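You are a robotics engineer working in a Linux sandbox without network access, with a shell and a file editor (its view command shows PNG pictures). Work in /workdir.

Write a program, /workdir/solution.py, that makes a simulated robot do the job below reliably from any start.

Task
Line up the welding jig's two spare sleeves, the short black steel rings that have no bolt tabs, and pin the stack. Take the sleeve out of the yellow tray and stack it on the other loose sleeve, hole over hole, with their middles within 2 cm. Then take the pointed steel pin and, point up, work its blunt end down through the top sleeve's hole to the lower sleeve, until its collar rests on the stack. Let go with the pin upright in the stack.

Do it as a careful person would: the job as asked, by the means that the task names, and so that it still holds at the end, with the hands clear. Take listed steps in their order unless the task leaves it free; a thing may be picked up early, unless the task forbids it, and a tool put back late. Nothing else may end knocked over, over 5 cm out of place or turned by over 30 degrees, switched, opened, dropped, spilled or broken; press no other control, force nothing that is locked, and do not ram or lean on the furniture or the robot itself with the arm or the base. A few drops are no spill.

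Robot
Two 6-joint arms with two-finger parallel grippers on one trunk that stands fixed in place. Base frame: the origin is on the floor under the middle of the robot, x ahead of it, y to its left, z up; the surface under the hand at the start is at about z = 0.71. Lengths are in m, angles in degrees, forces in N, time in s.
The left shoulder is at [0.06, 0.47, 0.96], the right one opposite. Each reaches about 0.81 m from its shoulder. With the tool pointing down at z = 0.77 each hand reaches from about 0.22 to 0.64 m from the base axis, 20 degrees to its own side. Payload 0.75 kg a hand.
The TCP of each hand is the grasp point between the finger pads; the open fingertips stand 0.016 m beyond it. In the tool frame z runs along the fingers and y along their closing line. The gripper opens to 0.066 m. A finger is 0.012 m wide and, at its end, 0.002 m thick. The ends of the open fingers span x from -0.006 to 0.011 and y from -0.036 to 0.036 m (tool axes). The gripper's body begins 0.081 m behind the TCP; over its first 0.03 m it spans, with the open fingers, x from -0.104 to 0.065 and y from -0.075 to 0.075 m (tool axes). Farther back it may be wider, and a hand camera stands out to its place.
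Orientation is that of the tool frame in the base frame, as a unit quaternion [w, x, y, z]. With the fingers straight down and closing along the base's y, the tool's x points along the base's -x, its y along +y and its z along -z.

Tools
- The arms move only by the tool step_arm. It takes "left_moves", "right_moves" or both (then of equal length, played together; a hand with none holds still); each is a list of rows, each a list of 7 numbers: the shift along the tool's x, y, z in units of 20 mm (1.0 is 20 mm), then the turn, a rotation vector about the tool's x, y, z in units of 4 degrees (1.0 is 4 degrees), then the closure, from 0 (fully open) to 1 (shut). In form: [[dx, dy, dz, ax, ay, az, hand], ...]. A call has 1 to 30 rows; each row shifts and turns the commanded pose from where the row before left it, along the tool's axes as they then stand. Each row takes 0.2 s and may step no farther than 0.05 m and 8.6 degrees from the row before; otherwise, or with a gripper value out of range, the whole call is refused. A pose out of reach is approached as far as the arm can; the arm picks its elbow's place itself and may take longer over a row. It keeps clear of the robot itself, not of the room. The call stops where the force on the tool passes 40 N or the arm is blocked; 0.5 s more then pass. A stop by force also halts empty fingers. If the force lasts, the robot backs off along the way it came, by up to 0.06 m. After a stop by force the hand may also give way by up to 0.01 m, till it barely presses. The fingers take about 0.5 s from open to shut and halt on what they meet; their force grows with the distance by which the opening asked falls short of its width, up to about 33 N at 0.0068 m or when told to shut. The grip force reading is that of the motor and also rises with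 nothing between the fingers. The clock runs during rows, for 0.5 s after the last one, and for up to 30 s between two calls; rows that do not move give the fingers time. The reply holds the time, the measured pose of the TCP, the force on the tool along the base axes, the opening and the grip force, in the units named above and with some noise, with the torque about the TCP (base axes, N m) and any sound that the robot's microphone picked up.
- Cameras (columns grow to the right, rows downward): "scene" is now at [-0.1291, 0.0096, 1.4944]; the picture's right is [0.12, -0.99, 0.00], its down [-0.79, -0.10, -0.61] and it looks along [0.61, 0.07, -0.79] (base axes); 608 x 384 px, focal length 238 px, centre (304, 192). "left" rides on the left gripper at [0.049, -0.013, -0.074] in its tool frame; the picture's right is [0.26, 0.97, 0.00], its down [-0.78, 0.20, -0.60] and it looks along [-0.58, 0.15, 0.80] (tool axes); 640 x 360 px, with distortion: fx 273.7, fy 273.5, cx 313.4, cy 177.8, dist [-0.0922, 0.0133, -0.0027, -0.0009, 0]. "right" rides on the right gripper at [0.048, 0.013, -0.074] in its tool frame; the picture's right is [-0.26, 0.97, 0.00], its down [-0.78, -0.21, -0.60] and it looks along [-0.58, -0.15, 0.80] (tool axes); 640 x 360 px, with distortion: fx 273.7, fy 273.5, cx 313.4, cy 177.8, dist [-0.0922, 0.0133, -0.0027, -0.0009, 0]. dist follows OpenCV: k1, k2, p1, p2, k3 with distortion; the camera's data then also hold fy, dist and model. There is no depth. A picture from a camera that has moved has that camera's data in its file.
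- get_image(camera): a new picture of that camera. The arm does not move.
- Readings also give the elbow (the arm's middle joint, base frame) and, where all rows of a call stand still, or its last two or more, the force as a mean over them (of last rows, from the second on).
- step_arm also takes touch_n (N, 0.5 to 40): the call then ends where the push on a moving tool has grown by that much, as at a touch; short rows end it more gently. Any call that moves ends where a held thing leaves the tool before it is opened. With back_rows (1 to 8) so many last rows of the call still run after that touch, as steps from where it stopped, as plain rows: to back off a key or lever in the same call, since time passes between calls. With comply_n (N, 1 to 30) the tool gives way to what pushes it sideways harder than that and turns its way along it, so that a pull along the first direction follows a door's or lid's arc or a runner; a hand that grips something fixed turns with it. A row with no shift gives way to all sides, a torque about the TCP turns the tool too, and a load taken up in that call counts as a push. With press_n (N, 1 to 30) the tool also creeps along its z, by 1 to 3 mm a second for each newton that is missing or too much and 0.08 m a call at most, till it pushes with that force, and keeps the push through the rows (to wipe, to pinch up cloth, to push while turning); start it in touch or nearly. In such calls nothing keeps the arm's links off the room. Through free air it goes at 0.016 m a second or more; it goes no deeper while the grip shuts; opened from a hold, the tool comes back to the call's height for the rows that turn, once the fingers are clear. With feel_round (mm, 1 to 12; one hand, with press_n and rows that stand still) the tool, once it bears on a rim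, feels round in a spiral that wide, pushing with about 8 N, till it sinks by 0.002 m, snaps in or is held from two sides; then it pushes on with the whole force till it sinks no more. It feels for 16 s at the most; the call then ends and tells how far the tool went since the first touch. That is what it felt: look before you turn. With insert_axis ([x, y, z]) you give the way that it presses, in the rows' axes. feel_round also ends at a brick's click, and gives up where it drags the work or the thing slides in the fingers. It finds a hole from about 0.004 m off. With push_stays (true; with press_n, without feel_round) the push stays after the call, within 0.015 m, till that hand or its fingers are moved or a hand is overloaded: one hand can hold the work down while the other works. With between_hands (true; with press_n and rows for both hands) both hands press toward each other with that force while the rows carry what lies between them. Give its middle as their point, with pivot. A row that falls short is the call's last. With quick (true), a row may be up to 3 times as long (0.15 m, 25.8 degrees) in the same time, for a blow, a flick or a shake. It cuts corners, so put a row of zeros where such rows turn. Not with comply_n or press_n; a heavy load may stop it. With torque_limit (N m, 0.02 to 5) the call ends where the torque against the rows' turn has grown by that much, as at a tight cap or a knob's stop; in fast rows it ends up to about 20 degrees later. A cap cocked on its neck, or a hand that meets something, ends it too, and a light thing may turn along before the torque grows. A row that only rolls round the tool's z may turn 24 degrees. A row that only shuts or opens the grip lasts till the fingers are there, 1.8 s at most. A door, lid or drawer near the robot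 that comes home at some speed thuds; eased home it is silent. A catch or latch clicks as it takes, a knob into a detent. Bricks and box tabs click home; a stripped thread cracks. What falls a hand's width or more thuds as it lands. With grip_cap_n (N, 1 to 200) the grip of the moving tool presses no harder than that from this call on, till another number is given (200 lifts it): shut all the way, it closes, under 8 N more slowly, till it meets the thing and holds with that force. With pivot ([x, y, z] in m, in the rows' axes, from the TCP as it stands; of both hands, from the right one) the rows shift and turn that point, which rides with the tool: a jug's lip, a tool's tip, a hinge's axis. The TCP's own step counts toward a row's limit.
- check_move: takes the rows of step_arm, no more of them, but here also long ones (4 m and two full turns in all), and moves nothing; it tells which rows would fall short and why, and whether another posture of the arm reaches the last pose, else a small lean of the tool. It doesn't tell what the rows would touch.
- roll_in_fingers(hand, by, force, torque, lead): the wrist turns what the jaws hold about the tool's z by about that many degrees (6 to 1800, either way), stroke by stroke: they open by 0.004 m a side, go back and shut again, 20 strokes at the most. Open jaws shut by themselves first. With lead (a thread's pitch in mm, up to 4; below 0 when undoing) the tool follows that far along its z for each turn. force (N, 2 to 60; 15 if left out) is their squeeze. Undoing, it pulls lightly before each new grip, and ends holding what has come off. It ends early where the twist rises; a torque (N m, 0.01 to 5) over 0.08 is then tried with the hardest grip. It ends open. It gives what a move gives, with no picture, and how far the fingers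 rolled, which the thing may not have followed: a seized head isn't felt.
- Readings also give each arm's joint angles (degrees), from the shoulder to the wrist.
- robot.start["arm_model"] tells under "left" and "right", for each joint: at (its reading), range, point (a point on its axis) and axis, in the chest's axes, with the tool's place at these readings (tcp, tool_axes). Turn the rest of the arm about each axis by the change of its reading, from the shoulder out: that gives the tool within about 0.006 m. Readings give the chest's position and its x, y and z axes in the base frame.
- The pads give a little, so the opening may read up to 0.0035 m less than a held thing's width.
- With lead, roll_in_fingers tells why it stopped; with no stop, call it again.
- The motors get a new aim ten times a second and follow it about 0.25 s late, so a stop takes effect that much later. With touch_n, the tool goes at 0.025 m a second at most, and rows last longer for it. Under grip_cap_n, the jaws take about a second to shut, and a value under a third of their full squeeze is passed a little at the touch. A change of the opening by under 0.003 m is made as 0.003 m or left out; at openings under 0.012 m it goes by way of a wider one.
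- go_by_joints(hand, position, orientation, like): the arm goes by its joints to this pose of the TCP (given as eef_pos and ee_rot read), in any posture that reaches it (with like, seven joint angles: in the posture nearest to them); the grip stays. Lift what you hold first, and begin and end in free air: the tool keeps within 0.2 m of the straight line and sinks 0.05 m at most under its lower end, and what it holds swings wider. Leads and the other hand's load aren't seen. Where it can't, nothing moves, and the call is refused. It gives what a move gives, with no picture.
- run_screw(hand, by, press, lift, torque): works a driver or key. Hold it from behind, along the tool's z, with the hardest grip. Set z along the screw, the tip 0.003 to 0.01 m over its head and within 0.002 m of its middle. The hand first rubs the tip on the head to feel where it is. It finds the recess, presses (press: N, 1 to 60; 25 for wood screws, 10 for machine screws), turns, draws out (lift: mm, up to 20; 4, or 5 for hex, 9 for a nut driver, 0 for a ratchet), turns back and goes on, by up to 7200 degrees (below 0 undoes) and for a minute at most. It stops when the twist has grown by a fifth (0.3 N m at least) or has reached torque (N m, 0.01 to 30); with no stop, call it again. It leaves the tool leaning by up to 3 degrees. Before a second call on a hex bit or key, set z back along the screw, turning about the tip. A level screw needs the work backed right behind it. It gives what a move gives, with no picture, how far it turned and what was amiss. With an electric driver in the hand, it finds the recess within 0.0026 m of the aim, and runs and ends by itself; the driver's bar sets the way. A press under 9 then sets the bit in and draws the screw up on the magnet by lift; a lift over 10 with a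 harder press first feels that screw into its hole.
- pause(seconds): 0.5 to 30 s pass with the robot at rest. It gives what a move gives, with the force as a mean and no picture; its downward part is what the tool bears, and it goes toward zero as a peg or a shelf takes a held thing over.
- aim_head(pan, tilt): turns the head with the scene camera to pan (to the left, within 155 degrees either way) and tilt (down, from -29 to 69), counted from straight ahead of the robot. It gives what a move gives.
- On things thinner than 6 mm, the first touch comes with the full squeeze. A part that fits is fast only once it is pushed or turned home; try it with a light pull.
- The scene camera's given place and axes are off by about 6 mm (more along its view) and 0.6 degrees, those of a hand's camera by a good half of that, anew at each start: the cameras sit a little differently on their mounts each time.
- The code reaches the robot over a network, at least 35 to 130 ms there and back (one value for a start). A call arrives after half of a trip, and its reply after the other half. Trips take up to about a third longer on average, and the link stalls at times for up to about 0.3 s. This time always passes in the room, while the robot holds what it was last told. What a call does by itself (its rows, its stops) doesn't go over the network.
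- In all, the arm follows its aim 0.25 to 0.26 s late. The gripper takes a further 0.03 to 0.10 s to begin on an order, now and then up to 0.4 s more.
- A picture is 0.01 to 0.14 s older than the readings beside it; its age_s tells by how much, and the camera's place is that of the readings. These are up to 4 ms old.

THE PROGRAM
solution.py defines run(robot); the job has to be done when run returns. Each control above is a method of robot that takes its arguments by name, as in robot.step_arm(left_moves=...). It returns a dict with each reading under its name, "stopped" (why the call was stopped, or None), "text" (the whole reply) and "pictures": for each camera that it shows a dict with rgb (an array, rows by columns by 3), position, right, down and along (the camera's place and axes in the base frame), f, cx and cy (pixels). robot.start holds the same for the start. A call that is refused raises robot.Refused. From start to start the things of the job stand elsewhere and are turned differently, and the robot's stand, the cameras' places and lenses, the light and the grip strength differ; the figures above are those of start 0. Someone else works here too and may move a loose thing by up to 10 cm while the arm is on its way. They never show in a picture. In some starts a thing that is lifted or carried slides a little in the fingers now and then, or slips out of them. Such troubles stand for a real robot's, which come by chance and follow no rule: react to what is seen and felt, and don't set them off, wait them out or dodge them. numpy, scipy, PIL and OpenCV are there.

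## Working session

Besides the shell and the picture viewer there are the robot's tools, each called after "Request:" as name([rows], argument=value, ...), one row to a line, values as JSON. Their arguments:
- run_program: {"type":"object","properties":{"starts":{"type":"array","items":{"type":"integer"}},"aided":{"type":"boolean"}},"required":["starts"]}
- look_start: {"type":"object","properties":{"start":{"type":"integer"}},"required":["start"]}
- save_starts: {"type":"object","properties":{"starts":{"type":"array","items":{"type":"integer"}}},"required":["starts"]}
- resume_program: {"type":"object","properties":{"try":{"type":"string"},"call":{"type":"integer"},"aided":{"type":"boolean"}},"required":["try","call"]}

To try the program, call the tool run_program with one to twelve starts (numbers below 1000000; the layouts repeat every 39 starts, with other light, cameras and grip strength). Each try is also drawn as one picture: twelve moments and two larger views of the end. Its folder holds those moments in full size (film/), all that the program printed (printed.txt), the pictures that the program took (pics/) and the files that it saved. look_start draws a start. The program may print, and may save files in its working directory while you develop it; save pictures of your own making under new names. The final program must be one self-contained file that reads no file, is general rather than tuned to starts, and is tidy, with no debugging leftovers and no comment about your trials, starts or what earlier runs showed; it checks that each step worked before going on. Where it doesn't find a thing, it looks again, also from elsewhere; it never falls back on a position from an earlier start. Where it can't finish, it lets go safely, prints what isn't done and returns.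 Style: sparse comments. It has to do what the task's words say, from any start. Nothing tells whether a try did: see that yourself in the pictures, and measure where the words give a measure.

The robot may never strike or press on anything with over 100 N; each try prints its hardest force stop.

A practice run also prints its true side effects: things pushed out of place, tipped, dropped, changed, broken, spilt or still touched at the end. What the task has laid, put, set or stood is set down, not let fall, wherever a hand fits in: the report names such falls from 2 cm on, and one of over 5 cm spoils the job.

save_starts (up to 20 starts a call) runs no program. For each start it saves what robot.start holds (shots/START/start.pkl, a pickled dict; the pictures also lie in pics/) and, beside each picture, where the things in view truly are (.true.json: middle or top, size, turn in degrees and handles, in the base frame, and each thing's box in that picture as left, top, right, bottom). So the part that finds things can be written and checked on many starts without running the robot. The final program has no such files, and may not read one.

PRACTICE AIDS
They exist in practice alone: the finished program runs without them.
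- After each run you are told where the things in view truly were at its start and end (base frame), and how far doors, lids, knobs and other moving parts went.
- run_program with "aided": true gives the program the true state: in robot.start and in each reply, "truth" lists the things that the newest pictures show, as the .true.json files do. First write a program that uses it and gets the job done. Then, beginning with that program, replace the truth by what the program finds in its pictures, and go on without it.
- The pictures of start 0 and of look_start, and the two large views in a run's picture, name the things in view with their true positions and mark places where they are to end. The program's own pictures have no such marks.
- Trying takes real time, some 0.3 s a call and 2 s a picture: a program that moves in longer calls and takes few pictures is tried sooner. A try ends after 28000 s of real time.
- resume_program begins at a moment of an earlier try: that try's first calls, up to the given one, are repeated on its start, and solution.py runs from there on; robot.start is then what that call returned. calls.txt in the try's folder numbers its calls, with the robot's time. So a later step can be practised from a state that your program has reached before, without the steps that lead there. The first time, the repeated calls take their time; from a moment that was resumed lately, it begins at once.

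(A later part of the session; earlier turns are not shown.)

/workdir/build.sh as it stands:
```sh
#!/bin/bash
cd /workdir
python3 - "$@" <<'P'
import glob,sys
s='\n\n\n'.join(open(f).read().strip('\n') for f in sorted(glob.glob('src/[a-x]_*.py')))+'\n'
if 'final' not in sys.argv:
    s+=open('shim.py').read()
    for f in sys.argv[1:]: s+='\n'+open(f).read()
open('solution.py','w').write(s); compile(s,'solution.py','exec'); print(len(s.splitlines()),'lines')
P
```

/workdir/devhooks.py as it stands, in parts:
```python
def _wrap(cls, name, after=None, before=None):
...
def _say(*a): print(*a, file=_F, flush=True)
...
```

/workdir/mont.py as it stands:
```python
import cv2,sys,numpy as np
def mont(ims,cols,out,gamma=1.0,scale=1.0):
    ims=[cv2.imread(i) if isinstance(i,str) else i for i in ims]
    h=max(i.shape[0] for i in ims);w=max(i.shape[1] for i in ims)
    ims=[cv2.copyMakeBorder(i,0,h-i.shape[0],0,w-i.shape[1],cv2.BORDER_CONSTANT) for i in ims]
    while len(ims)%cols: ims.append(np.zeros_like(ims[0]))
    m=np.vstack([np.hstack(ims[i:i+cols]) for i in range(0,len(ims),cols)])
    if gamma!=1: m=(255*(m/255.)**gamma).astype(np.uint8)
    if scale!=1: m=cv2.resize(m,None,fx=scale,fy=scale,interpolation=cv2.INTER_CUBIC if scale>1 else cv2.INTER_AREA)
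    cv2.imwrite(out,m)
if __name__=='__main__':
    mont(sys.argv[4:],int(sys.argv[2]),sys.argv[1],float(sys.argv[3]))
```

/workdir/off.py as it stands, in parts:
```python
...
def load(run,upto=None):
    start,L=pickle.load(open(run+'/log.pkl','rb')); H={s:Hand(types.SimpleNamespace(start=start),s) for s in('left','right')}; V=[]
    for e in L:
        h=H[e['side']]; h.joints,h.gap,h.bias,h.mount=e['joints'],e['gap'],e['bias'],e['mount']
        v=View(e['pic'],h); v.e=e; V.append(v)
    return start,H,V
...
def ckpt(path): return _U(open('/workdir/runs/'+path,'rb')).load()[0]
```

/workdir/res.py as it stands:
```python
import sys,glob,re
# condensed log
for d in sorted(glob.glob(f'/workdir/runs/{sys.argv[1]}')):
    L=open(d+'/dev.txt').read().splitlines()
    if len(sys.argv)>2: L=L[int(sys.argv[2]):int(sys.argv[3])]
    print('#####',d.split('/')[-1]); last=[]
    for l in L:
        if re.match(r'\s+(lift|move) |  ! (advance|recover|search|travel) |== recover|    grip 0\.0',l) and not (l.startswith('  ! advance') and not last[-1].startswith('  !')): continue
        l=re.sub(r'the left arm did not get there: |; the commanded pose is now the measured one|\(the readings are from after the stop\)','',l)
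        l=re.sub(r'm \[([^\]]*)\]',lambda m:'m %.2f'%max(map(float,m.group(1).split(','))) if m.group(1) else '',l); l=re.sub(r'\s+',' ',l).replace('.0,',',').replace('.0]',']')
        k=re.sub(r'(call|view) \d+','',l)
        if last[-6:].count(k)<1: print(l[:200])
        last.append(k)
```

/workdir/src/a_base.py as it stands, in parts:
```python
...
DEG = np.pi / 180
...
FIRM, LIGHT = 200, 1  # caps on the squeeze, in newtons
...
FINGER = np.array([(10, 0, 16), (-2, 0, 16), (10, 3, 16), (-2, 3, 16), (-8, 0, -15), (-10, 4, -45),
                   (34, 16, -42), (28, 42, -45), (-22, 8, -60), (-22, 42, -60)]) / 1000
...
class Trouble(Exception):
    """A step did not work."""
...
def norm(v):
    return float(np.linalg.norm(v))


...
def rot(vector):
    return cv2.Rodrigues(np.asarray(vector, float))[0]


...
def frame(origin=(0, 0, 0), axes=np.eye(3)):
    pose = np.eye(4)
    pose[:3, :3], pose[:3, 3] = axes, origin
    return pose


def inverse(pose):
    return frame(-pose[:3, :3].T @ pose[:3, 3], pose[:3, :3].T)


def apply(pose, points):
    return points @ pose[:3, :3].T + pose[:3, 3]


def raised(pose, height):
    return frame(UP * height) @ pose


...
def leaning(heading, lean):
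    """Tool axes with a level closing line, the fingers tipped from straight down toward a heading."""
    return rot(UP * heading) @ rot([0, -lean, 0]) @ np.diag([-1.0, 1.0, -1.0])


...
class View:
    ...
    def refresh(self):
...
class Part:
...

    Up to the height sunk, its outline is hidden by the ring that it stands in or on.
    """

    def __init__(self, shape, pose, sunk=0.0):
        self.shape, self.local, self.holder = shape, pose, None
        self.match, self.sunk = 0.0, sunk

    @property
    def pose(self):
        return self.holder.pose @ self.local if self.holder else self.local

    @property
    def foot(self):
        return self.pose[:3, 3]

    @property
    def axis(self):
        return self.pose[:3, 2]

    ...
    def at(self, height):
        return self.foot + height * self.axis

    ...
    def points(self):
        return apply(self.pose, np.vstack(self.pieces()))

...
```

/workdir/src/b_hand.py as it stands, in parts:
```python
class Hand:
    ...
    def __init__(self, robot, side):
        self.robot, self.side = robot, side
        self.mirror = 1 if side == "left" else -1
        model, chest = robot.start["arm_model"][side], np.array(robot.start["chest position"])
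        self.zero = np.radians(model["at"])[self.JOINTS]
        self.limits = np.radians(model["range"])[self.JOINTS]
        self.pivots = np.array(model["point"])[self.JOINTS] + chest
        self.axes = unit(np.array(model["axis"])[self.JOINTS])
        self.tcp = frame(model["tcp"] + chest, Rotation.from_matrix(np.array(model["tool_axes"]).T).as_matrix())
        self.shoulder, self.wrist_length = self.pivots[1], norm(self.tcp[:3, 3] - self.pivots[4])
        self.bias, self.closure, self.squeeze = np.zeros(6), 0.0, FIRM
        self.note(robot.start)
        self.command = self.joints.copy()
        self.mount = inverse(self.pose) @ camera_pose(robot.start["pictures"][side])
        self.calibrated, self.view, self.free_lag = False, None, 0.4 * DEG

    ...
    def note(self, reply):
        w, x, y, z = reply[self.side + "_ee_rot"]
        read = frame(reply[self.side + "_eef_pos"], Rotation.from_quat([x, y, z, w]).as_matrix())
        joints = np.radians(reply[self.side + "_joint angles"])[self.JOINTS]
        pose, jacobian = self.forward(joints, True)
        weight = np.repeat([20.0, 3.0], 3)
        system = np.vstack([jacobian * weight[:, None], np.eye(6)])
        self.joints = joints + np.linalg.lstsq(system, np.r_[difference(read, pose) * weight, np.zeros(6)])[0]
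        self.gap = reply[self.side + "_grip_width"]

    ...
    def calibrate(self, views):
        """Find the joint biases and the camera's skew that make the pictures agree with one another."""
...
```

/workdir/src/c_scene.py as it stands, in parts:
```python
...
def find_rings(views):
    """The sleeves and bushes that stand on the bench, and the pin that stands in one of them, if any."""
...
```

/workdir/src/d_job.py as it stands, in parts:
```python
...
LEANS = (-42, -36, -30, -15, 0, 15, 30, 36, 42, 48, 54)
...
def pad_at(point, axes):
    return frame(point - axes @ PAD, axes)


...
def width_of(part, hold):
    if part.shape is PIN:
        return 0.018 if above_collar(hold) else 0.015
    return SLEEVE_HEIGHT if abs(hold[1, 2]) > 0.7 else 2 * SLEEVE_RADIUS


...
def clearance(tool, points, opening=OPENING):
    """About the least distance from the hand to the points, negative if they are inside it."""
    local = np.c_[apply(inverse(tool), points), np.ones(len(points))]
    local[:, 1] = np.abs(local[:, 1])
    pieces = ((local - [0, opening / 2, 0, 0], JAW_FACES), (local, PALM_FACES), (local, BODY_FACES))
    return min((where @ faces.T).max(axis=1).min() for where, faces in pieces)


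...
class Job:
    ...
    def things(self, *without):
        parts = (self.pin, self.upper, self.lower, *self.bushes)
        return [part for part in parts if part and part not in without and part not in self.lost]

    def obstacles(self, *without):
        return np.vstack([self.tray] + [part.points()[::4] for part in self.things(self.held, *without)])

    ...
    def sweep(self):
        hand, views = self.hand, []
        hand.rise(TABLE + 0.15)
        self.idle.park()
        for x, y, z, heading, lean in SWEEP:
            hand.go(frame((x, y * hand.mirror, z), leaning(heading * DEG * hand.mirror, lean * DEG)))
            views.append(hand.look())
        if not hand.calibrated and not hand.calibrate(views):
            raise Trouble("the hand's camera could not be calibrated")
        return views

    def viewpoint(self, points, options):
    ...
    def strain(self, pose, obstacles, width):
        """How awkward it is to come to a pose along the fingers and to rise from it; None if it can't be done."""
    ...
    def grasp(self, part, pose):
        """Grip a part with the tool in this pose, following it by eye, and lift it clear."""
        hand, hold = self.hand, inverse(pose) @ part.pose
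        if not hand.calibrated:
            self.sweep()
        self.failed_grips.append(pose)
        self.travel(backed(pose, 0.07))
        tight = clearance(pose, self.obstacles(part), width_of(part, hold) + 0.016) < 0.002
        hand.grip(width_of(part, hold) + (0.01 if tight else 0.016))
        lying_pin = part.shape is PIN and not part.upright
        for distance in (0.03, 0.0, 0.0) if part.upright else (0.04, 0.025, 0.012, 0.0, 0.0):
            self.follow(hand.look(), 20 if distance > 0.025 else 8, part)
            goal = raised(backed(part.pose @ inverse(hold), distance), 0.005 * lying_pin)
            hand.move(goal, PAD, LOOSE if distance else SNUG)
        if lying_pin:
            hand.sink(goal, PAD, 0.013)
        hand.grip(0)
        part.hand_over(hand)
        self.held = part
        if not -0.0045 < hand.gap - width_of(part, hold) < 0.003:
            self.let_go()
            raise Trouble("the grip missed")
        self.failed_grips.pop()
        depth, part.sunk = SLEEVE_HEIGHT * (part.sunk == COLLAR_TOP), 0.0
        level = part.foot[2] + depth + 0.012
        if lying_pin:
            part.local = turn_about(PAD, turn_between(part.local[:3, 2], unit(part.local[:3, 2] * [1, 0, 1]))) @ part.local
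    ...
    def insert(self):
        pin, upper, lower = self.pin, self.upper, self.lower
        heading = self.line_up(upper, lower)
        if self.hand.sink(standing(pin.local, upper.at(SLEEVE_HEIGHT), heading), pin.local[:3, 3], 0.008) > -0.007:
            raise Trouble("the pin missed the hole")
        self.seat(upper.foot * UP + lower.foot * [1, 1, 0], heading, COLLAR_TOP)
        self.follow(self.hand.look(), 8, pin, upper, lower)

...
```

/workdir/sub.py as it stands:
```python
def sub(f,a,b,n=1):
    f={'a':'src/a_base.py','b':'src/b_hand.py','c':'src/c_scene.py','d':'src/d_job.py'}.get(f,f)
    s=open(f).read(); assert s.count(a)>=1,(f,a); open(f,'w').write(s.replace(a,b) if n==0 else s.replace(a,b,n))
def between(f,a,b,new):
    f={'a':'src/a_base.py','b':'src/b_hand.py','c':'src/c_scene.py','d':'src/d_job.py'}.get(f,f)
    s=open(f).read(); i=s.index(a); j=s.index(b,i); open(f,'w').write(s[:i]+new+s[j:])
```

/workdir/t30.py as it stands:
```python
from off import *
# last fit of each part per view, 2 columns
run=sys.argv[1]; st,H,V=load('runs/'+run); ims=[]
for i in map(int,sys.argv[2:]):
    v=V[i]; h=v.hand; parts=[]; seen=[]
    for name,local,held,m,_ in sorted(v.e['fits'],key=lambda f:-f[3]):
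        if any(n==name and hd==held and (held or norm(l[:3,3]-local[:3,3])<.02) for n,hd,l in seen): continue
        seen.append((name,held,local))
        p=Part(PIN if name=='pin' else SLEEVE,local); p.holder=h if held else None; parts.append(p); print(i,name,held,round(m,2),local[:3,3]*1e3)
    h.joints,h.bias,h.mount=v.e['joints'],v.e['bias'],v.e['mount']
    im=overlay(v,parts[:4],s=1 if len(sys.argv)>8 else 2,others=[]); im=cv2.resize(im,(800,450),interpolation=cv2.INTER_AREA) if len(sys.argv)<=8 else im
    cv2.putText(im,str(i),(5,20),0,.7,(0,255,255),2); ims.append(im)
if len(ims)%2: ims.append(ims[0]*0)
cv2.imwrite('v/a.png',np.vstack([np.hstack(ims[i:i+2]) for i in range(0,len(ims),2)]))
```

```bash
cd /workdir; python3 res.py 036_start11 | sed -n 10,130p | cut -c1-160
```

```text
 grip 0 0.0422
 v15 held [ 7.1 0.1 22.5] ax [13.4 0.2] m 0.68 gap 0.0422 z 725.9
== advance, call 55
plan left (13.4, -60.4)
 grip 0 0.0
dropped upper [('spare bush', [0.273, 0.077, 0.725], 0), ('spare bush', [0.344, -0.012, 0.725], 0), ('locating pin', [0.43, 0.13, 0.75], 0)]
 ! advance pretended slip view 15 call 67
 sightings 7 [(0.9, [267, 72, 722], [0, 0, 1]), (0.89, [267, 72, 722], [0, 0, 1])]
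search upper [267. 72. 722.] [0. 0. 1.] 0.0 view 22
plan left (22, 77.6)
 v23 upper [267. 71.3 708.4] m 0.89 
 v24 upper [266.9 71.3 708.3] m 0.84 
 v25 upper [266.7 71. 708. ] m 0.74 
 grip 0 0.0396
 v26 held [ 9.5 0.1 22. ] ax [21.7 -0. ] m 0.78 gap 0.0396 z 726.4
== advance, call 135
plan left (21.7, -60.4)
 ! advance stopped in row 13 (left hand): the held thing left the tool view 26 call 141
 grip 0 0.0
 sightings 7 [(0.91, [289, -35, 727], [0.1, -1, -0]), (0.91, [289, -35, 727], [0.1, -1, -0]), (0.91, [289, -35, 727], [0.1, -1, -0])]
search upper [289. -35. 727.] [ 0.1 -1. -0. ] 0.0 view 33
hand right
cal True [-0. -0.32 -0.58 1.83 -0.55 -0.5 ]
 v46 upper [296.3 -11.2 731. ] m 0.74 
 v47 upper [296.6 -11.4 730.9] m 0.62 
 v48 upper [296.5 -11.2 731.1] m 0.72 
 v49 upper [296.7 -11.4 730.8] m 0.79 
 v50 upper [296.5 -11.4 730.7] m 0.80 
 grip 0 0.0401
 v51 held [-7.4 -0.3 17.1] ax [-35.4 1.2] m 0.84 gap 0.0401 z 746.9
== advance, call 237
put_aside upper
 way down lean -35 [ 0.38 -0.11 0.71] heading -22 axis [0. 0. 1.]
 sink 16 [-1.57 -1.92 -4.96 -0.59 0.17 0.55] lag 1.50 0.23
 let go at [ 381.57 -108.08 714.96] [-0. -0.01 1. ]
 sightings 7 [(0.98, [383, -109, 727], [-0, 0, 1]), (0.97, [383, -109, 727], [-0, -0, 1]), (0.52, [433, -316, 734], [0.4, -0.9, -0.2])]
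search upper [ 383. -109. 727.] [-0. 0. 1.] 0.0 view 58
hand left
plan left (30, -60.8)
 v59 upper [ 370.8 -117.2 708.7] m 1.00 
 ! advance a part has moved view 59 call 302
plan left (30, -82.1)
 v60 upper [ 371. -116.9 708.7] m 0.99 
 v61 upper [ 371.1 -117.1 707.9] m 0.99 
 v62 upper [ 370.9 -117.4 707.4] m 0.99 
 grip 0 0.0421
 ! lift stopped in row 2 (left hand): the force on the tool passed its limit at 40 N view 62 call 331
 ! advance stopped in row 2 (left hand): the force on the tool passed its limit at 40 N view 62 call 331
 v63 held [11.7 0.1 20.8] ax [30.1 -0. ] m 0.98 gap 0.0421 z 791.5
== advance, call 352
plan left (30.1, -80.4)
 ! advance stopped in row 12 (left hand): the held thing left the tool view 63 call 357
 grip 0 0.0
 sightings 7 [(0.94, [240, -57, 728], [-1, -0.2, -0]), (0.86, [240, -57, 727], [-1, -0.2, -0]), (0.86, [240, -57, 727], [-1, -0.2, -0])]
search upper [240. -57. 728.] [-0.98 -0.17 -0.01] 0.0 view 70
hand right
hand left
 v71 upper [253.8 -54. 727.6] m 0.96 
 v72 upper [253.8 -53.9 727.1] m 0.97 
 v73 upper [253.7 -53.8 726.9] m 0.98 
 v74 upper [253.7 -53.8 727.9] m 0.84 
 v75 upper [253.6 -53.4 728.2] m 0.82 
 grip 0 0.0405
 v76 held [-10.2 -0.8 0.1] ax [-107. 1.4] m 0.76 gap 0.0404 z 746.5
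== advance, call 482
put_aside upper
 way down lean -20 [ 0.33 -0.12 0.71] heading 95 axis [ 0.06 -1. 0.05]
 sink 25 [-0.56 0.27 2.79 -0.16 -0.02 0.38] lag 0.46 0.36
 let go at [ 329.82 -105.36 726.86] [ 0.05 -1. 0.05]
 sightings 3 [(0.9, [329, -121, 728], [0.1, -1, -0]), (0.9, [329, -121, 728], [0.1, -1, -0]), (0.89, [329, -121, 728], [0.1, -1, -0])]
search upper [ 329. -121. 728.] [ 0.07 -1. -0.02] 0.0 view 79
hand right
 v80 upper [339.5 -95.1 732.2] m 0.91 
 ! advance a part has moved view 80 call 535
hand left
 v81 upper [339.3 -96.5 732.1] m 0.92 
 v82 upper [339.5 -96.7 731.8] m 0.80 
 v83 upper [339.5 -96.6 731.5] m 0.78 
 v84 upper [339.9 -96.8 731.4] m 0.82 
 v85 upper [339.6 -96.2 731.1] m 0.83 
 grip 0 0.0396
 v86 held [-9.7 -0.1 16.2] ax [-47.3 -0. ] m 0.81 gap 0.0396 z 747.3
== advance, call 572
put_aside upper
 way down lean -44 [ 0.38 -0.11 0.71] heading -102 axis [0.01 0.06 1. ]
 sink 20 [-0.09 -0.57 -2.75 -0.24 -0.42 -2.31] lag 1.40 -0.06
 let go at [ 379.97 -110.28 713.83] [0.02 0.05 1. ]
 sightings 7 [(0.99, [381, -109, 728], [-0, 0, 1]), (0.99, [381, -110, 726], [0, -0, 1]), (0.54, [434, -316, 731], [1, -0.1, -0.1])]
search upper [ 381. -109. 728.] [-0. 0. 1.] 0.0 view 93
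hand left
plan left (34, -31.0)
 v94 upper [ 367.5 -119.8 708.9] m 0.98 
 ! advance a part has moved view 94 call 641
plan left (34, -82.5)
 v95 upper [ 368.5 -119.1 708.6] m 0.99 
 v96 upper [ 368.5 -118.9 707.8] m 0.99 
 v97 upper [ 368.4 -119.2 707.6] m 0.94 
 grip 0 0.0423
 v98 held [12.9 0.1 19.7] ax [33.9 -0.1] m 0.97 gap 0.0423 z 722.8
== advance, call 665
plan left (33.9, -90.4)
 ! move stopped in row 5 (left hand): the held thing left the tool view 98 call 670
 ! advance stopped in row 5 (left hand): the held thing left the tool view 98 call 670
 grip 0 0.0
 sightings 3 [(1, [357, -127, 723], [-0, -0, 1]), (0.99, [357, -127, 723], [-0, 0, 1]), (0.64, [414, -322, 727], [1, -0, -0])]
search upper [ 357. -127. 723.] [-0. -0. 1.] 0.0 view 101
plan left (30, -63.6)
 v102 upper [ 355.6 -125.7 708.9] m 1.00 
 v103 upper [ 355.7 -125.7 708. ] m 1.00 
 v104 upper [ 355.7 -126. 707.6] m 1.00 
 grip 0 0.0426
 v105 held [11.2 0.1 20.2] ax [29.9 -0. ] m 0.99 gap 0.0426 z 721.9
== advance, call 718
plan left (29.9, -80.4)
 v106 held [11.2 0.1 20.2] ax [29.9 -0. ] m 0.99 gap 0.0426 z 778.2
 v106 lower [338.2 -12.5 709. ] m 0.99 rel [-62.14 -15.84 39.24]
 v107 held [11.2 0.1 20.2] ax [29.9 -0. ] m 0.97 gap 0.0426 z 751.7
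 v107 lower [339. -11.8 707.7] m 1.00 rel [-3.08 2.49 13.94]
 v108 held [11.2 0.1 20.2] ax [29.9 -0. ] m 0.99 gap 0.0426 z 743.6
 v108 lower [339.2 -11.9 707.2] m 1.00 rel [0.39 0.46 6.37]
 sink 15 [-1.79 1.48 -0.43 0.27 0.19 -0.36] lag 1.28 0.63
```

```bash
cd /workdir; cat > t41.py <<'E'
from off import *
for run in glob.glob('runs/03[2-6]_start*'):
    if '035' in run: continue
    st,H,V=load(run); R=[v for v in V if v.hand.side=='right' and v.e['where']=='sweep'][:12]
    if len(R)<12: continue
    h=H['right']; i=V.index(R[-1]); nxt=next((v for v in V[i+1:] if v.hand.side=='right'),None)
    if nxt is None: continue
    h.bias,h.mount=nxt.e['bias'],nxt.e['mount']
    for v in R: v.refresh()
    cks=sorted(glob.glob(run+'/ck_*'),key=lambda f:int(f.split('_')[-1][:-4])); j=ckpt(cks[2][5:])
    t=time.time(); rings,_=find_rings(R)
    print(run,'%.1fs'%(time.time()-t),[((k.foot*1e3).round().tolist(),((k.foot-r.foot)*1e3).round(1).tolist()) for r in rings for k in (j.lower,*j.bushes) if norm(k.foot-r.foot)<.035])
E
python3 t41.py
```

```text
runs/032_start38 3.1s [([480.0, 32.0, 709.0], [-3.4, 9.6, -3.7]), ([480.0, -47.0, 709.0], [-1.5, 9.6, -3.1])]
runs/036_start11 3.9s [([423.0, 44.0, 708.0], [-7.9, -10.1, -4.1]), ([337.0, -17.0, 708.0], [-9.2, -8.0, -4.3]), ([425.0, 124.0, 708.0], [-4.8, -10.3, -4.9])]
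runs/036_start3 3.7s [([382.0, 33.0, 710.0], [1.5, -0.8, -0.9]), ([482.0, 46.0, 710.0], [1.5, -1.9, -0.5]), ([483.0, 126.0, 711.0], [3.6, -1.4, -0.6]), ([477.0, -325.0, 711.0], [-1.5, 6.4, 2.8])]
runs/032_start9 2.1s [([564.0, -239.0, 710.0], [-21.1, -4.5, -0.8]), ([577.0, 136.0, 706.0], [-9.8, -9.2, -2.9]), ([578.0, 217.0, 707.0], [-7.3, -6.2, -3.2])]
runs/036_start20 3.4s [([406.0, 64.0, 708.0], [3.8, -12.9, 1.8]), ([518.0, -322.0, 712.0], [-13.4, -6.2, 3.3]), ([525.0, 46.0, 709.0], [4.0, -16.5, 1.8])]
```

```bash
cd /workdir; cat > /tmp/e.py <<'E'
import sys; sys.path.insert(0,'/workdir')
from sub import *
sub('b','self.bias, self.closure, self.squeeze = np.zeros(6), 0.0, FIRM','self.bias, self.offset, self.closure, self.squeeze = np.zeros(6), np.zeros(3), 0.0, FIRM')
sub('b','read = frame(reply[self.side + "_eef_pos"], ','read = frame(reply[self.side + "_eef_pos"] + self.offset, ')
sub('b','''    @property
    def pose(self):''','''    def shift(self, offset):
        """Move the whole model of the arm."""
        self.offset, self.pivots, self.shoulder = self.offset + offset, self.pivots + offset, self.shoulder + offset
        self.tcp = frame(offset) @ self.tcp

    @property
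    def pose(self):''')
sub('d','''        if not hand.calibrated and not hand.calibrate(views):
            raise Trouble("the hand's camera could not be calibrated")
        return views
''','''        if not hand.calibrated:
            if not hand.calibrate(views):
                raise Trouble("the hand's camera could not be calibrated")
            if self.pin:
                self.register(views)
        return views

    def register(self, views):
        """Make the second hand agree with the first on where the rings stand."""
        offsets = [known.foot - seen.foot for seen in find_rings(views)[0] for known in self.things(self.pin, self.upper)]
        offsets = [offset for offset in offsets if norm(offset) < 0.03]
        if offsets:
            self.hand.shift(np.median(offsets, axis=0))
        for view in views:
            view.refresh()
''')
E
python3 /tmp/e.py; cat >> devhooks.py <<'E'
_wrap(Hand, "shift", lambda h, r, o: _say("shift", o * 1e3))
E
echo '{"upper":["relay"],"pin":[None,"drop"],"seed":2}' > kinds.txt; ./build.sh exp9.py; awk 'length>120' src/*.py | wc -l;  awk 'length>125' src/*.py | wc -l
```

```text
1515 lines
19
8
```

Request:
run_program(starts=[9,20,38,28], aided=true)

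```text
start 9: the program ran to its end; ended at 699 s after 664 calls; force stops 0; side effects: none; picture: runs/037_start9/film.png
truly, at the start (base frame, m): spare bush middle [0.38, 0.28, 0.729], turned -90.0 degrees; spare bush middle [0.432, -0.01, 0.725], turned 140.0 degrees; locating pin middle [0.58, 0.23, 0.75], turned -90.0 degrees; pin tray middle [0.4, 0.28, 0.727], turned -90.0 degrees; shim middle [0.55, -0.165, 0.711], turned -65.0 degrees; gusset bracket middle [0.7, 0.25, 0.728], turned -78.0 degrees
truly, at the end (base frame, m): spare bush middle [0.431, -0.012, 0.755], turned -129.0 degrees; spare bush middle [0.432, -0.01, 0.725], turned 140.0 degrees; locating pin middle [0.43, -0.012, 0.78], turned -35.0 degrees; shim middle [0.55, -0.165, 0.711], turned -65.0 degrees; pin tray middle [0.4, 0.28, 0.727], turned -90.0 degrees; shim middle [0.66, -0.225, 0.712], turned -125.0 degrees; gusset bracket middle [0.7, 0.25, 0.728], turned -78.0 degrees
{'upper': 'relay', 'pin': 'drop'}
advance: no posture of the arm reaches the ring
advance: a part is not where it was
advance: pretended slip
advance: no posture of the arm reaches the ring
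Done: the sleeves are stacked and pinned.

start 20: the program ran to its end; ended at 1247 s after 1034 calls; force stops 0; side effects: pin tipped; picture: runs/037_start20/film.png
truly, at the start (base frame, m): spare bush middle [0.33, 0.18, 0.729], turned -90.0 degrees; spare bush middle [0.41, 0.067, 0.725], turned 176.0 degrees; locating pin middle [0.53, 0.13, 0.75], turned -90.0 degrees; pin tray middle [0.35, 0.18, 0.727], turned -90.0 degrees; shim middle [0.5, -0.265, 0.711], turned -65.0 degrees
truly, at the end (base frame, m): spare bush middle [0.409, 0.065, 0.755], turned -108.0 degrees; spare bush middle [0.41, 0.067, 0.725], turned 176.0 degrees; locating pin middle [0.441, 0.07, 0.722], turned -158.0 degrees; pin tray middle [0.35, 0.181, 0.727], turned -90.0 degrees; shim middle [0.5, -0.265, 0.711], turned -65.0 degrees; shim middle [0.61, -0.325, 0.712], turned -125.0 degrees
truly, parts that move: front right hand clamp turns from 0 (shut) to 75 (open) degrees: -0 at the start, -0 to -0 on the way, -0 at the end
{'upper': 'relay', 'pin': 'drop'}
advance: a pose is out of the right arm's reach
advance: no posture of the arm reaches the ring
advance: pretended slip
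advance: a part was not found again
advance: neither hand can grip the part
advance: a part was not found again
advance: a part is not where it was
advance: a part was not found again
advance: neither hand can grip the part
advance: a part was not found again
advance: neither hand can grip the part
advance: a part was not found again
advance: neither hand can grip the part
advance: a part was not found again
advance: neither hand can grip the part
advance: a part was not found again
Not done: the pin is not in the stack.

start 38: the program ran to its end; ended at 324 s after 271 calls; force stops 0; side effects: none; picture: runs/037_start38/film.png
truly, at the start (base frame, m): spare bush middle [0.28, 0.08, 0.729], turned -90.0 degrees; spare bush middle [0.331, -0.033, 0.725], turned -105.0 degrees; locating pin middle [0.48, 0.03, 0.75], turned -90.0 degrees; pin tray middle [0.3, 0.08, 0.727], turned -90.0 degrees; gusset bracket middle [0.6, 0.05, 0.728], turned -78.0 degrees; shim middle [0.45, -0.365, 0.711], turned -65.0 degrees; gusset bracket middle [0.5, 0.59, 0.758], turned -90.0 degrees
truly, at the end (base frame, m): spare bush middle [0.33, -0.034, 0.755], turned -120.0 degrees; spare bush middle [0.331, -0.033, 0.725], turned -106.0 degrees; locating pin middle [0.329, -0.034, 0.78], turned -41.0 degrees; pin tray middle [0.3, 0.08, 0.727], turned -90.0 degrees; gusset bracket middle [0.6, 0.05, 0.728], turned -78.0 degrees; gusset bracket middle [0.5, 0.59, 0.758], turned -90.0 degrees; shim middle [0.45, -0.365, 0.711], turned -65.0 degrees
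truly, parts that move: front right hand clamp turns from 0 (shut) to 75 (open) degrees: -0 at the start, -0 to -0 on the way, -0 at the end
{'upper': 'relay', 'pin': 'drop'}
advance: pretended slip
Done: the sleeves are stacked and pinned.

start 28: the program ran to its end; ended at 369 s after 304 calls; force stops 0; side effects: none; picture: runs/037_start28/film.png
truly, at the start (base frame, m): spare bush middle [0.28, 0.18, 0.729], turned -90.0 degrees; spare bush middle [0.338, -0.166, 0.725], turned 19.0 degrees; locating pin middle [0.48, 0.13, 0.75], turned -90.0 degrees; pin tray middle [0.3, 0.18, 0.727], turned -90.0 degrees; shim middle [0.45, -0.265, 0.711], turned -65.0 degrees; gusset bracket middle [0.6, 0.15, 0.728], turned -78.0 degrees; shim middle [0.56, -0.325, 0.712], turned -125.0 degrees; front right hand clamp middle [0.723, -0.119, 1.195], turned to -0.0 degrees (shut 0.0, open 75.0)
truly, at the end (base frame, m): spare bush middle [0.338, -0.165, 0.755], turned 169.0 degrees; spare bush middle [0.338, -0.166, 0.725], turned 19.0 degrees; locating pin middle [0.338, -0.164, 0.78], turned -124.0 degrees; shim middle [0.45, -0.265, 0.711], turned -65.0 degrees; shim middle [0.56, -0.325, 0.712], turned -125.0 degrees; pin tray middle [0.3, 0.18, 0.727], turned -90.0 degrees; gusset bracket middle [0.5, 0.69, 0.758], turned -90.0 degrees
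truly, parts that move: front right hand clamp turns from 0 (shut) to 75 (open) degrees: -0 at the start, -0 to -0 on the way, -0 at the end
{'upper': 'relay', 'pin': None}
advance: no posture of the arm reaches the ring
Done: the sleeves are stacked and pinned.
```

```bash
cd /workdir; grep -h shift runs/037*/dev.txt; python3 res.py 037_start20 | sed -n 10,110p | grep -v '^ v.. held' | cut -c1-170
```

```text
shift [  0.96 -16.06   2.1 ]
shift [ 6.43 -4.6  -1.6 ]
shift [-1.01  9.14 -2.67]
shift [-13.46  -5.32  -2.21]
shift [ 0.96 -16.06 2.1 ]
 v24 upper [320.2 172.7 711.8] m 0.96 
 v25 upper [320.2 172.9 711. ] m 0.97 
 ! move a pose is out of the right arm's reach view 25 call 60
 ! advance a pose is out of the right arm's reach view 25 call 60
== advance, call 61
hand left
plan left None
hand right
plan right None
plan left (14, -38.8)
 v26 upper [325.1 178.6 713.2] m 0.98 
 v27 upper [325. 178.9 713.1] m 0.95 
 v28 upper [325.3 178.9 712.6] m 0.90 
 grip 0 0.0403
== advance, call 87
plan left None
 ! advance no posture of the arm reaches the ring view 29 call 87
put_aside upper
 way down lean 14 [0.32 0.02 0.71] heading -60 axis [0. 0. 1.]
 sink 20 [-1.27 2.29 2.26 0.45 0.19 0.13] lag 0.47 0.12
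 let go at [321.27 17.71 707.74] [-0. 0.01 1. ]
== advance, call 136
 sightings 7 [(1, [322, 17, 722], [0, -0, 1]), (1, [322, 17, 722], [-0, 0, 1])]
search upper [322. 17. 722.] [ 0. -0. 1.] 0.0 view 36
plan left None
hand right
plan right (26, 62.6)
 v37 upper [320.6 12. 709.3] m 0.92 
 v38 upper [320.6 11.7 708.6] m 0.95 
 v39 upper [320.7 11.6 708.1] m 0.84 
 grip 0 0.0406
== advance, call 192
plan right (25.6, 68.0)
 v41 lower [402.9 62.9 708.7] m 0.89 rel [-53.77 18.21 27.85]
 v42 lower [404. 62.6 708.7] m 0.68 rel [-1.23 3.58 15.35]
 v43 lower [403.8 62.1 708.7] m 0.71 rel [0.67 0.12 6.56]
 sink 16 [-0.02 -0.58 0.89 0.15 0.17 -0.33] lag 0.23 -0.24
 let go at [402.35 60.63 738.35] [ 0.01 -0. 1. ]
 v45 upper [403.1 60.9 738.7] m 0.85 
 v45 lower [405.3 63.4 708.7] m 0.96 
== advance, call 232
hand left
plan left None
hand right
plan right None
plan left (22, -36.4)
 v46 pin [527.4 125.9 707.1] m 0.99 
 v47 pin [526.7 126.6 707.7] m 0.99 
 v48 pin [526.9 126.6 707.8] m 0.98 
 grip 0 0.0171
== advance, call 262
plan left (22.4, -45.0)
 grip 0 0.0
dropped pin [('spare bush', [0.409, 0.065, 0.755], 0), ('spare bush', [0.41, 0.067, 0.725], 0), ('locating pin', [0.441, 0.07, 0.722], 98)]
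 ! advance pretended slip view 49 call 272
 sightings 7 []
 sightings 19 []
hand right
 ! advance a part was not found again view 68 call 337
 sightings 3 []
 sightings 15 [(0.63, [439, 68, 715], [-0.1, 0.9, -0.5])]
 sightings 18 [(0.91, [436, 68, 720], [-0.3, 0.9, -0.1])]
search pin [436. 68. 720.] [-0.34 0.93 -0.14] 0.0 view 86
hand left
hand right
 ! advance neither hand can grip the part view 86 call 392
== advance, call 393
 sightings 7 []
 sightings 19 []
 ! advance a part was not found again view 105 call 452
 sightings 3 [(0.54, [604, 260, 732], [1, -0.3, 0.1])]
 sightings 4 [(0.67, [592, 300, 717], [0.4, 0.9, -0.3]), (0.5, [597, 249, 738], [0.8, -0.6, 0.2])]
search pin [592. 300. 717.] [ 0.37 0.88 -0.28] 0.0 view 109
hand left
 v110 pin [577.4 264.6 728.3] m 0.16 MISS
 ! advance a part is not where it was view 110 call 473
 sightings 4 []
 sightings 16 [(0.86, [436, 68, 721], [-0.3, 0.9, -0.2]), (0.53, [441, 56, 722], [0.3, -0.9, -0.1])]
 sightings 23 []
hand right
 ! advance a part was not found again view 140 call 584
== advance, call 585
 sightings 1 []
 sightings 13 [(0.74, [440, 74, 712], [-0.1, 0.9, -0.4])]
 sightings 16 [(0.69, [439, 69, 715], [-0.1, 0.9, -0.5])]
search pin [439. 69. 715.] [-0.1 0.88 -0.46] 0.0 view 156
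hand left
hand right
 ! advance neither hand can grip the part view 156 call 628
== advance, call 629
 sightings 7 [(0.53, [405, 62, 771], [-0, 0, 1])]
 sightings 14 []
 sightings 19 [(0.51, [490, -301, 717], [-0.1, -1, -0.3])]
```

View /workdir/runs/037_start20/film.png

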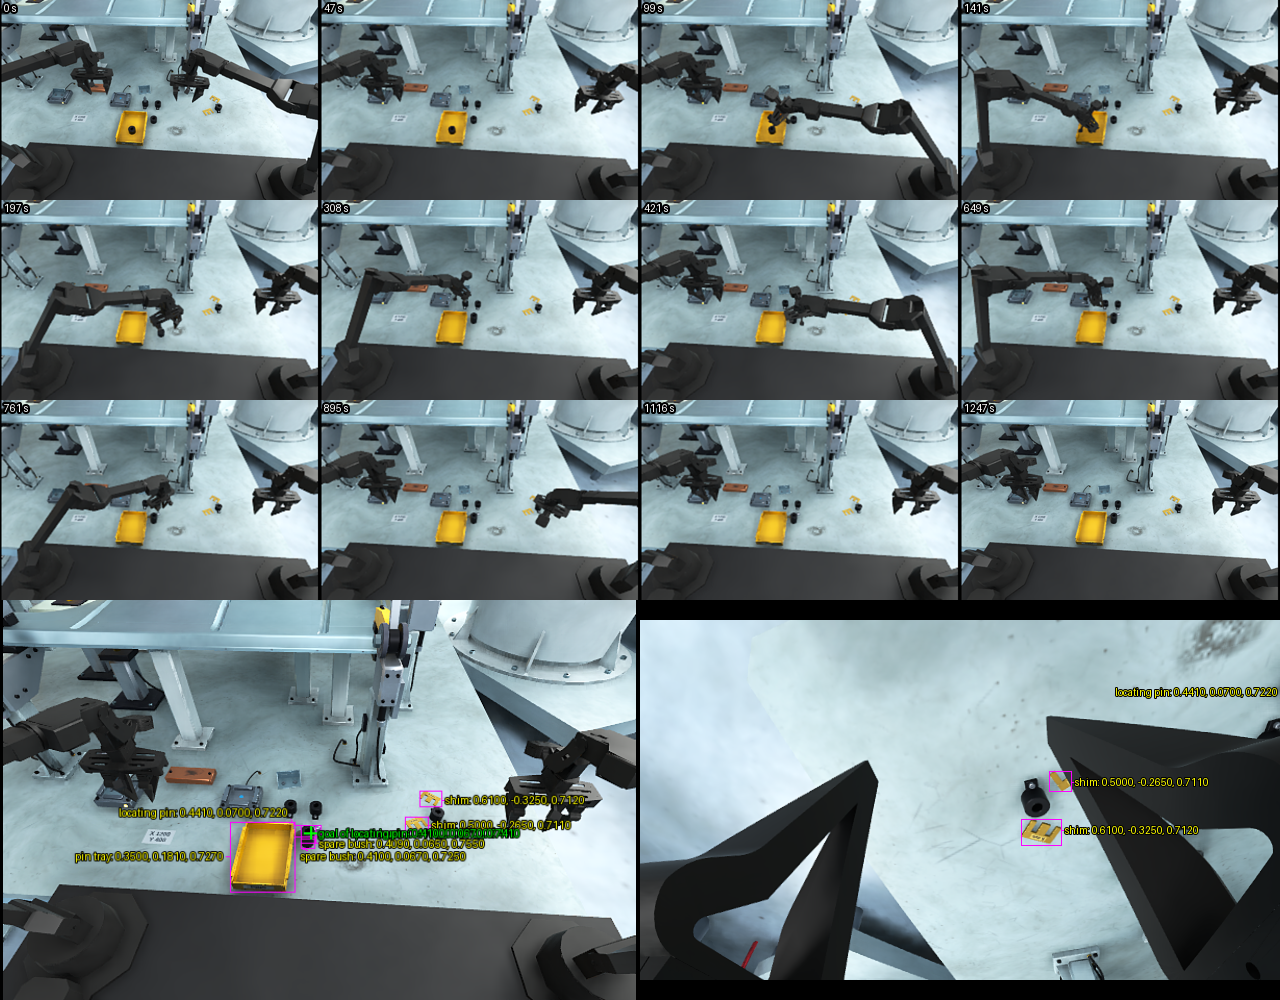

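```bash
cd /workdir; ls runs/037_start20/ck* | tr '\n' ' '; cat > t42.py <<'E'
from off import *
j=ckpt('037_start20/ck_392.pkl'); p=j.pin; print(p.middle,p.axis)
ob=j.obstacles(p); levels=p.points()[:,2]
for h in (j.hand,j.idle):
    j.hand=h; o=[]
    for height,turn,lean,roll in product((.008,.012,.058),(0,180,20,200,-20,160),LEANS,(0,-12,12,-24,24)):
        axes = rot(p.axis * roll * DEG) @ leaning(np.arctan2(p.axis[1], p.axis[0]) + turn * DEG, lean * DEG)
        pose = pad_at(p.at(height), axes); w=width_of(p,inverse(pose)@p.pose)
        fingers = FINGER + [0, w / 2 + 0.007, 0]
        rise = max(levels.min() + 0.003 - apply(pose, np.vstack([fingers, fingers * [1, -1, 1]]))[:, 2].min(), 0); pose=raised(pose,rise)
        s=j.strain(pose,ob,w)
        if s is not None: o.append((s,height,turn,lean,roll,rise*1e3,clearance(pose,ob,w+.014)*1e3))
    for t in sorted(o)[:10]: print(h.side,np.array(t))
E
python3 t42.py
```

```text
runs/037_start20/ck_0.pkl runs/037_start20/ck_136.pkl runs/037_start20/ck_168.pkl runs/037_start20/ck_192.pkl runs/037_start20/ck_232.pkl runs/037_start20/ck_25.pkl runs/037_start20/ck_262.pkl runs/037_start20/ck_277.pkl runs/037_start20/ck_338.pkl runs/037_start20/ck_386.pkl runs/037_start20/ck_393.pkl runs/037_start20/ck_453.pkl runs/037_start20/ck_465.pkl runs/037_start20/ck_474.pkl runs/037_start20/ck_585.pkl runs/037_start20/ck_61.pkl runs/037_start20/ck_622.pkl runs/037_start20/ck_629.pkl runs/037_start20/ck_723.pkl runs/037_start20/ck_760.pkl runs/037_start20/ck_766.pkl runs/037_start20/ck_827.pkl runs/037_start20/ck_864.pkl runs/037_start20/ck_87.pkl runs/037_start20/ck_870.pkl runs/037_start20/ck_931.pkl runs/037_start20/ck_969.pkl runs/037_start20/ck_975.pkl Traceback (most recent call last):
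  File "/workdir/t42.py", line 2, in <module>
    j=ckpt('037_start20/ck_392.pkl'); p=j.pin; print(p.middle,p.axis)
  File "/workdir/off.py", line 42, in ckpt
    def ckpt(path): return _U(open('/workdir/runs/'+path,'rb')).load()[0]
                              ~~~~^^^^^^^^^^^^^^^^^^^^^^^^^^^^
FileNotFoundError: [Errno 2] No such file or directory: '/workdir/runs/037_start20/ck_392.pkl'
```

```bash
cd /workdir; sed -i 's/ck_392/ck_386/' t42.py; python3 t42.py; python3 t30.py 037_start20 50 51 52 53 54 55
```

```text
[0.44 0.07 0.72] [-0.34  0.93 -0.14]
right [  4.1    0.01   0.    30.   -24.     4.35  13.16]
right [  4.37   0.01 -20.    30.   -12.     1.56   6.32]
right [  4.63   0.01   0.    30.   -24.     4.92  10.01]
right [  4.71   0.01 -20.    36.   -12.     1.52   7.94]
right [  5.05   0.01 200.   -30.   -24.     3.05  16.21]
right [  5.09   0.01 -20.    42.     0.     0.     6.29]
right [  5.25   0.01   0.    36.   -12.     1.73  14.04]
right [  5.37   0.01   0.    36.   -24.     4.41  12.93]
right [  5.5    0.01 -20.    36.     0.     0.     5.42]
right [  5.56   0.01   0.    30.   -12.     1.68  12.65]
left [ 13.53   0.01  20.   -15.    24.     2.62   5.24]
left [ 17.06   0.01  20.   -15.    24.     3.19   1.92]
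left [ 35.17   0.01  20.   -15.    12.     0.16  -0.93]
left [42.61  0.01  0.    0.    0.    0.   -1.39]
left [ 45.44   0.01 200.    15.    24.     2.85  -2.72]
left [ 49.66   0.01 200.     0.     0.     0.    -2.71]
50 pin False 0.45 [718.12 -79.05 742.02]
50 pin False 0.42 [ 627.32 -109.55  739.2 ]
50 pin False 0.4 [ 587.06 -114.37  742.56]
50 pin False 0.4 [676.79 -70.26 733.83]
50 pin False 0.4 [ 695.11 -149.21  717.84]
50 pin False 0.38 [ 634.2  -119.33  709.04]
50 pin False 0.37 [784.7  -75.82 724.09]
50 pin False 0.34 [526.52 126.09 701.87]
50 pin False 0.32 [623.89 243.44 745.38]
50 pin False 0.31 [ 654.37 -105.02  731.19]
50 pin False 0.31 [ 757.58 -131.62  734.47]
50 pin False 0.29 [ 645.95 -201.91  727.17]
50 pin False 0.28 [563.84 238.67 740.14]
50 pin False 0.28 [763.88 -18.54 712.73]
50 pin False 0.27 [526.24  45.73 700.77]
50 pin False 0.26 [ 666.15 -219.7   711.97]
50 pin False 0.2 [479.11 107.15 727.74]
50 pin False 0.2 [ 718.9  -182.08  729.63]
50 pin False 0.2 [531.8  154.01 729.74]
51 pin False 0.59 [525.53  45.43 700.74]
51 pin False 0.59 [404.32  61.42 730.65]
51 pin False 0.41 [278.43 257.78 739.32]
51 pin False 0.41 [232.83 217.22 729.08]
51 pin False 0.34 [413.2   37.65 737.65]
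52 pin False 0.52 [404.23  61.91 730.75]
52 pin False 0.38 [278.69 258.49 739.41]
52 pin False 0.36 [275.56  96.37 738.43]
52 pin False 0.33 [231.75 216.65 729.13]
52 pin False 0.3 [622.83 242.9  745.27]
52 pin False 0.3 [247.18 149.56 732.5 ]
52 pin False 0.28 [563.84 238.67 740.14]
52 pin False 0.2 [531.8  154.01 729.74]
53 pin False 0.54 [675.97 -70.99 733.7 ]
53 pin False 0.43 [404.4   62.31 730.76]
53 pin False 0.41 [411.07 113.48 730.07]
53 pin False 0.38 [526.09 126.61 701.88]
53 pin False 0.37 [784.7  -75.82 724.09]
53 pin False 0.31 [ 757.58 -131.62  734.47]
54 pin False 0.75 [525.72 126.52 701.87]
54 pin False 0.58 [525.82  45.74 700.72]
54 pin False 0.45 [ 480.28 -311.94  735.66]
54 pin False 0.44 [ 492.66 -263.84  726.69]
54 pin False 0.41 [ 501.15 -255.52  707.47]
54 pin False 0.38 [ 634.2  -119.33  709.04]
54 pin False 0.37 [ 694.09 -148.42  717.49]
54 pin False 0.35 [ 587.04 -114.29  742.49]
54 pin False 0.31 [622.3  242.86 745.34]
54 pin False 0.31 [ 654.01 -105.45  731.21]
54 pin False 0.3 [404.84  61.69 730.67]
54 pin False 0.29 [ 645.95 -201.91  727.17]
54 pin False 0.28 [563.84 238.67 740.14]
54 pin False 0.26 [ 666.15 -219.7   711.97]
54 pin False 0.2 [479.11 107.15 727.74]
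54 pin False 0.2 [ 718.9  -182.08  729.63]
55 pin False 0.59 [525.18  46.06 700.72]
55 pin False 0.49 [525.47 126.81 701.84]
55 pin False 0.38 [676.28 -70.9  733.7 ]
55 pin False 0.34 [413.2   37.65 737.65]
55 pin False 0.24 [ 626.98 -108.98  739.07]
```

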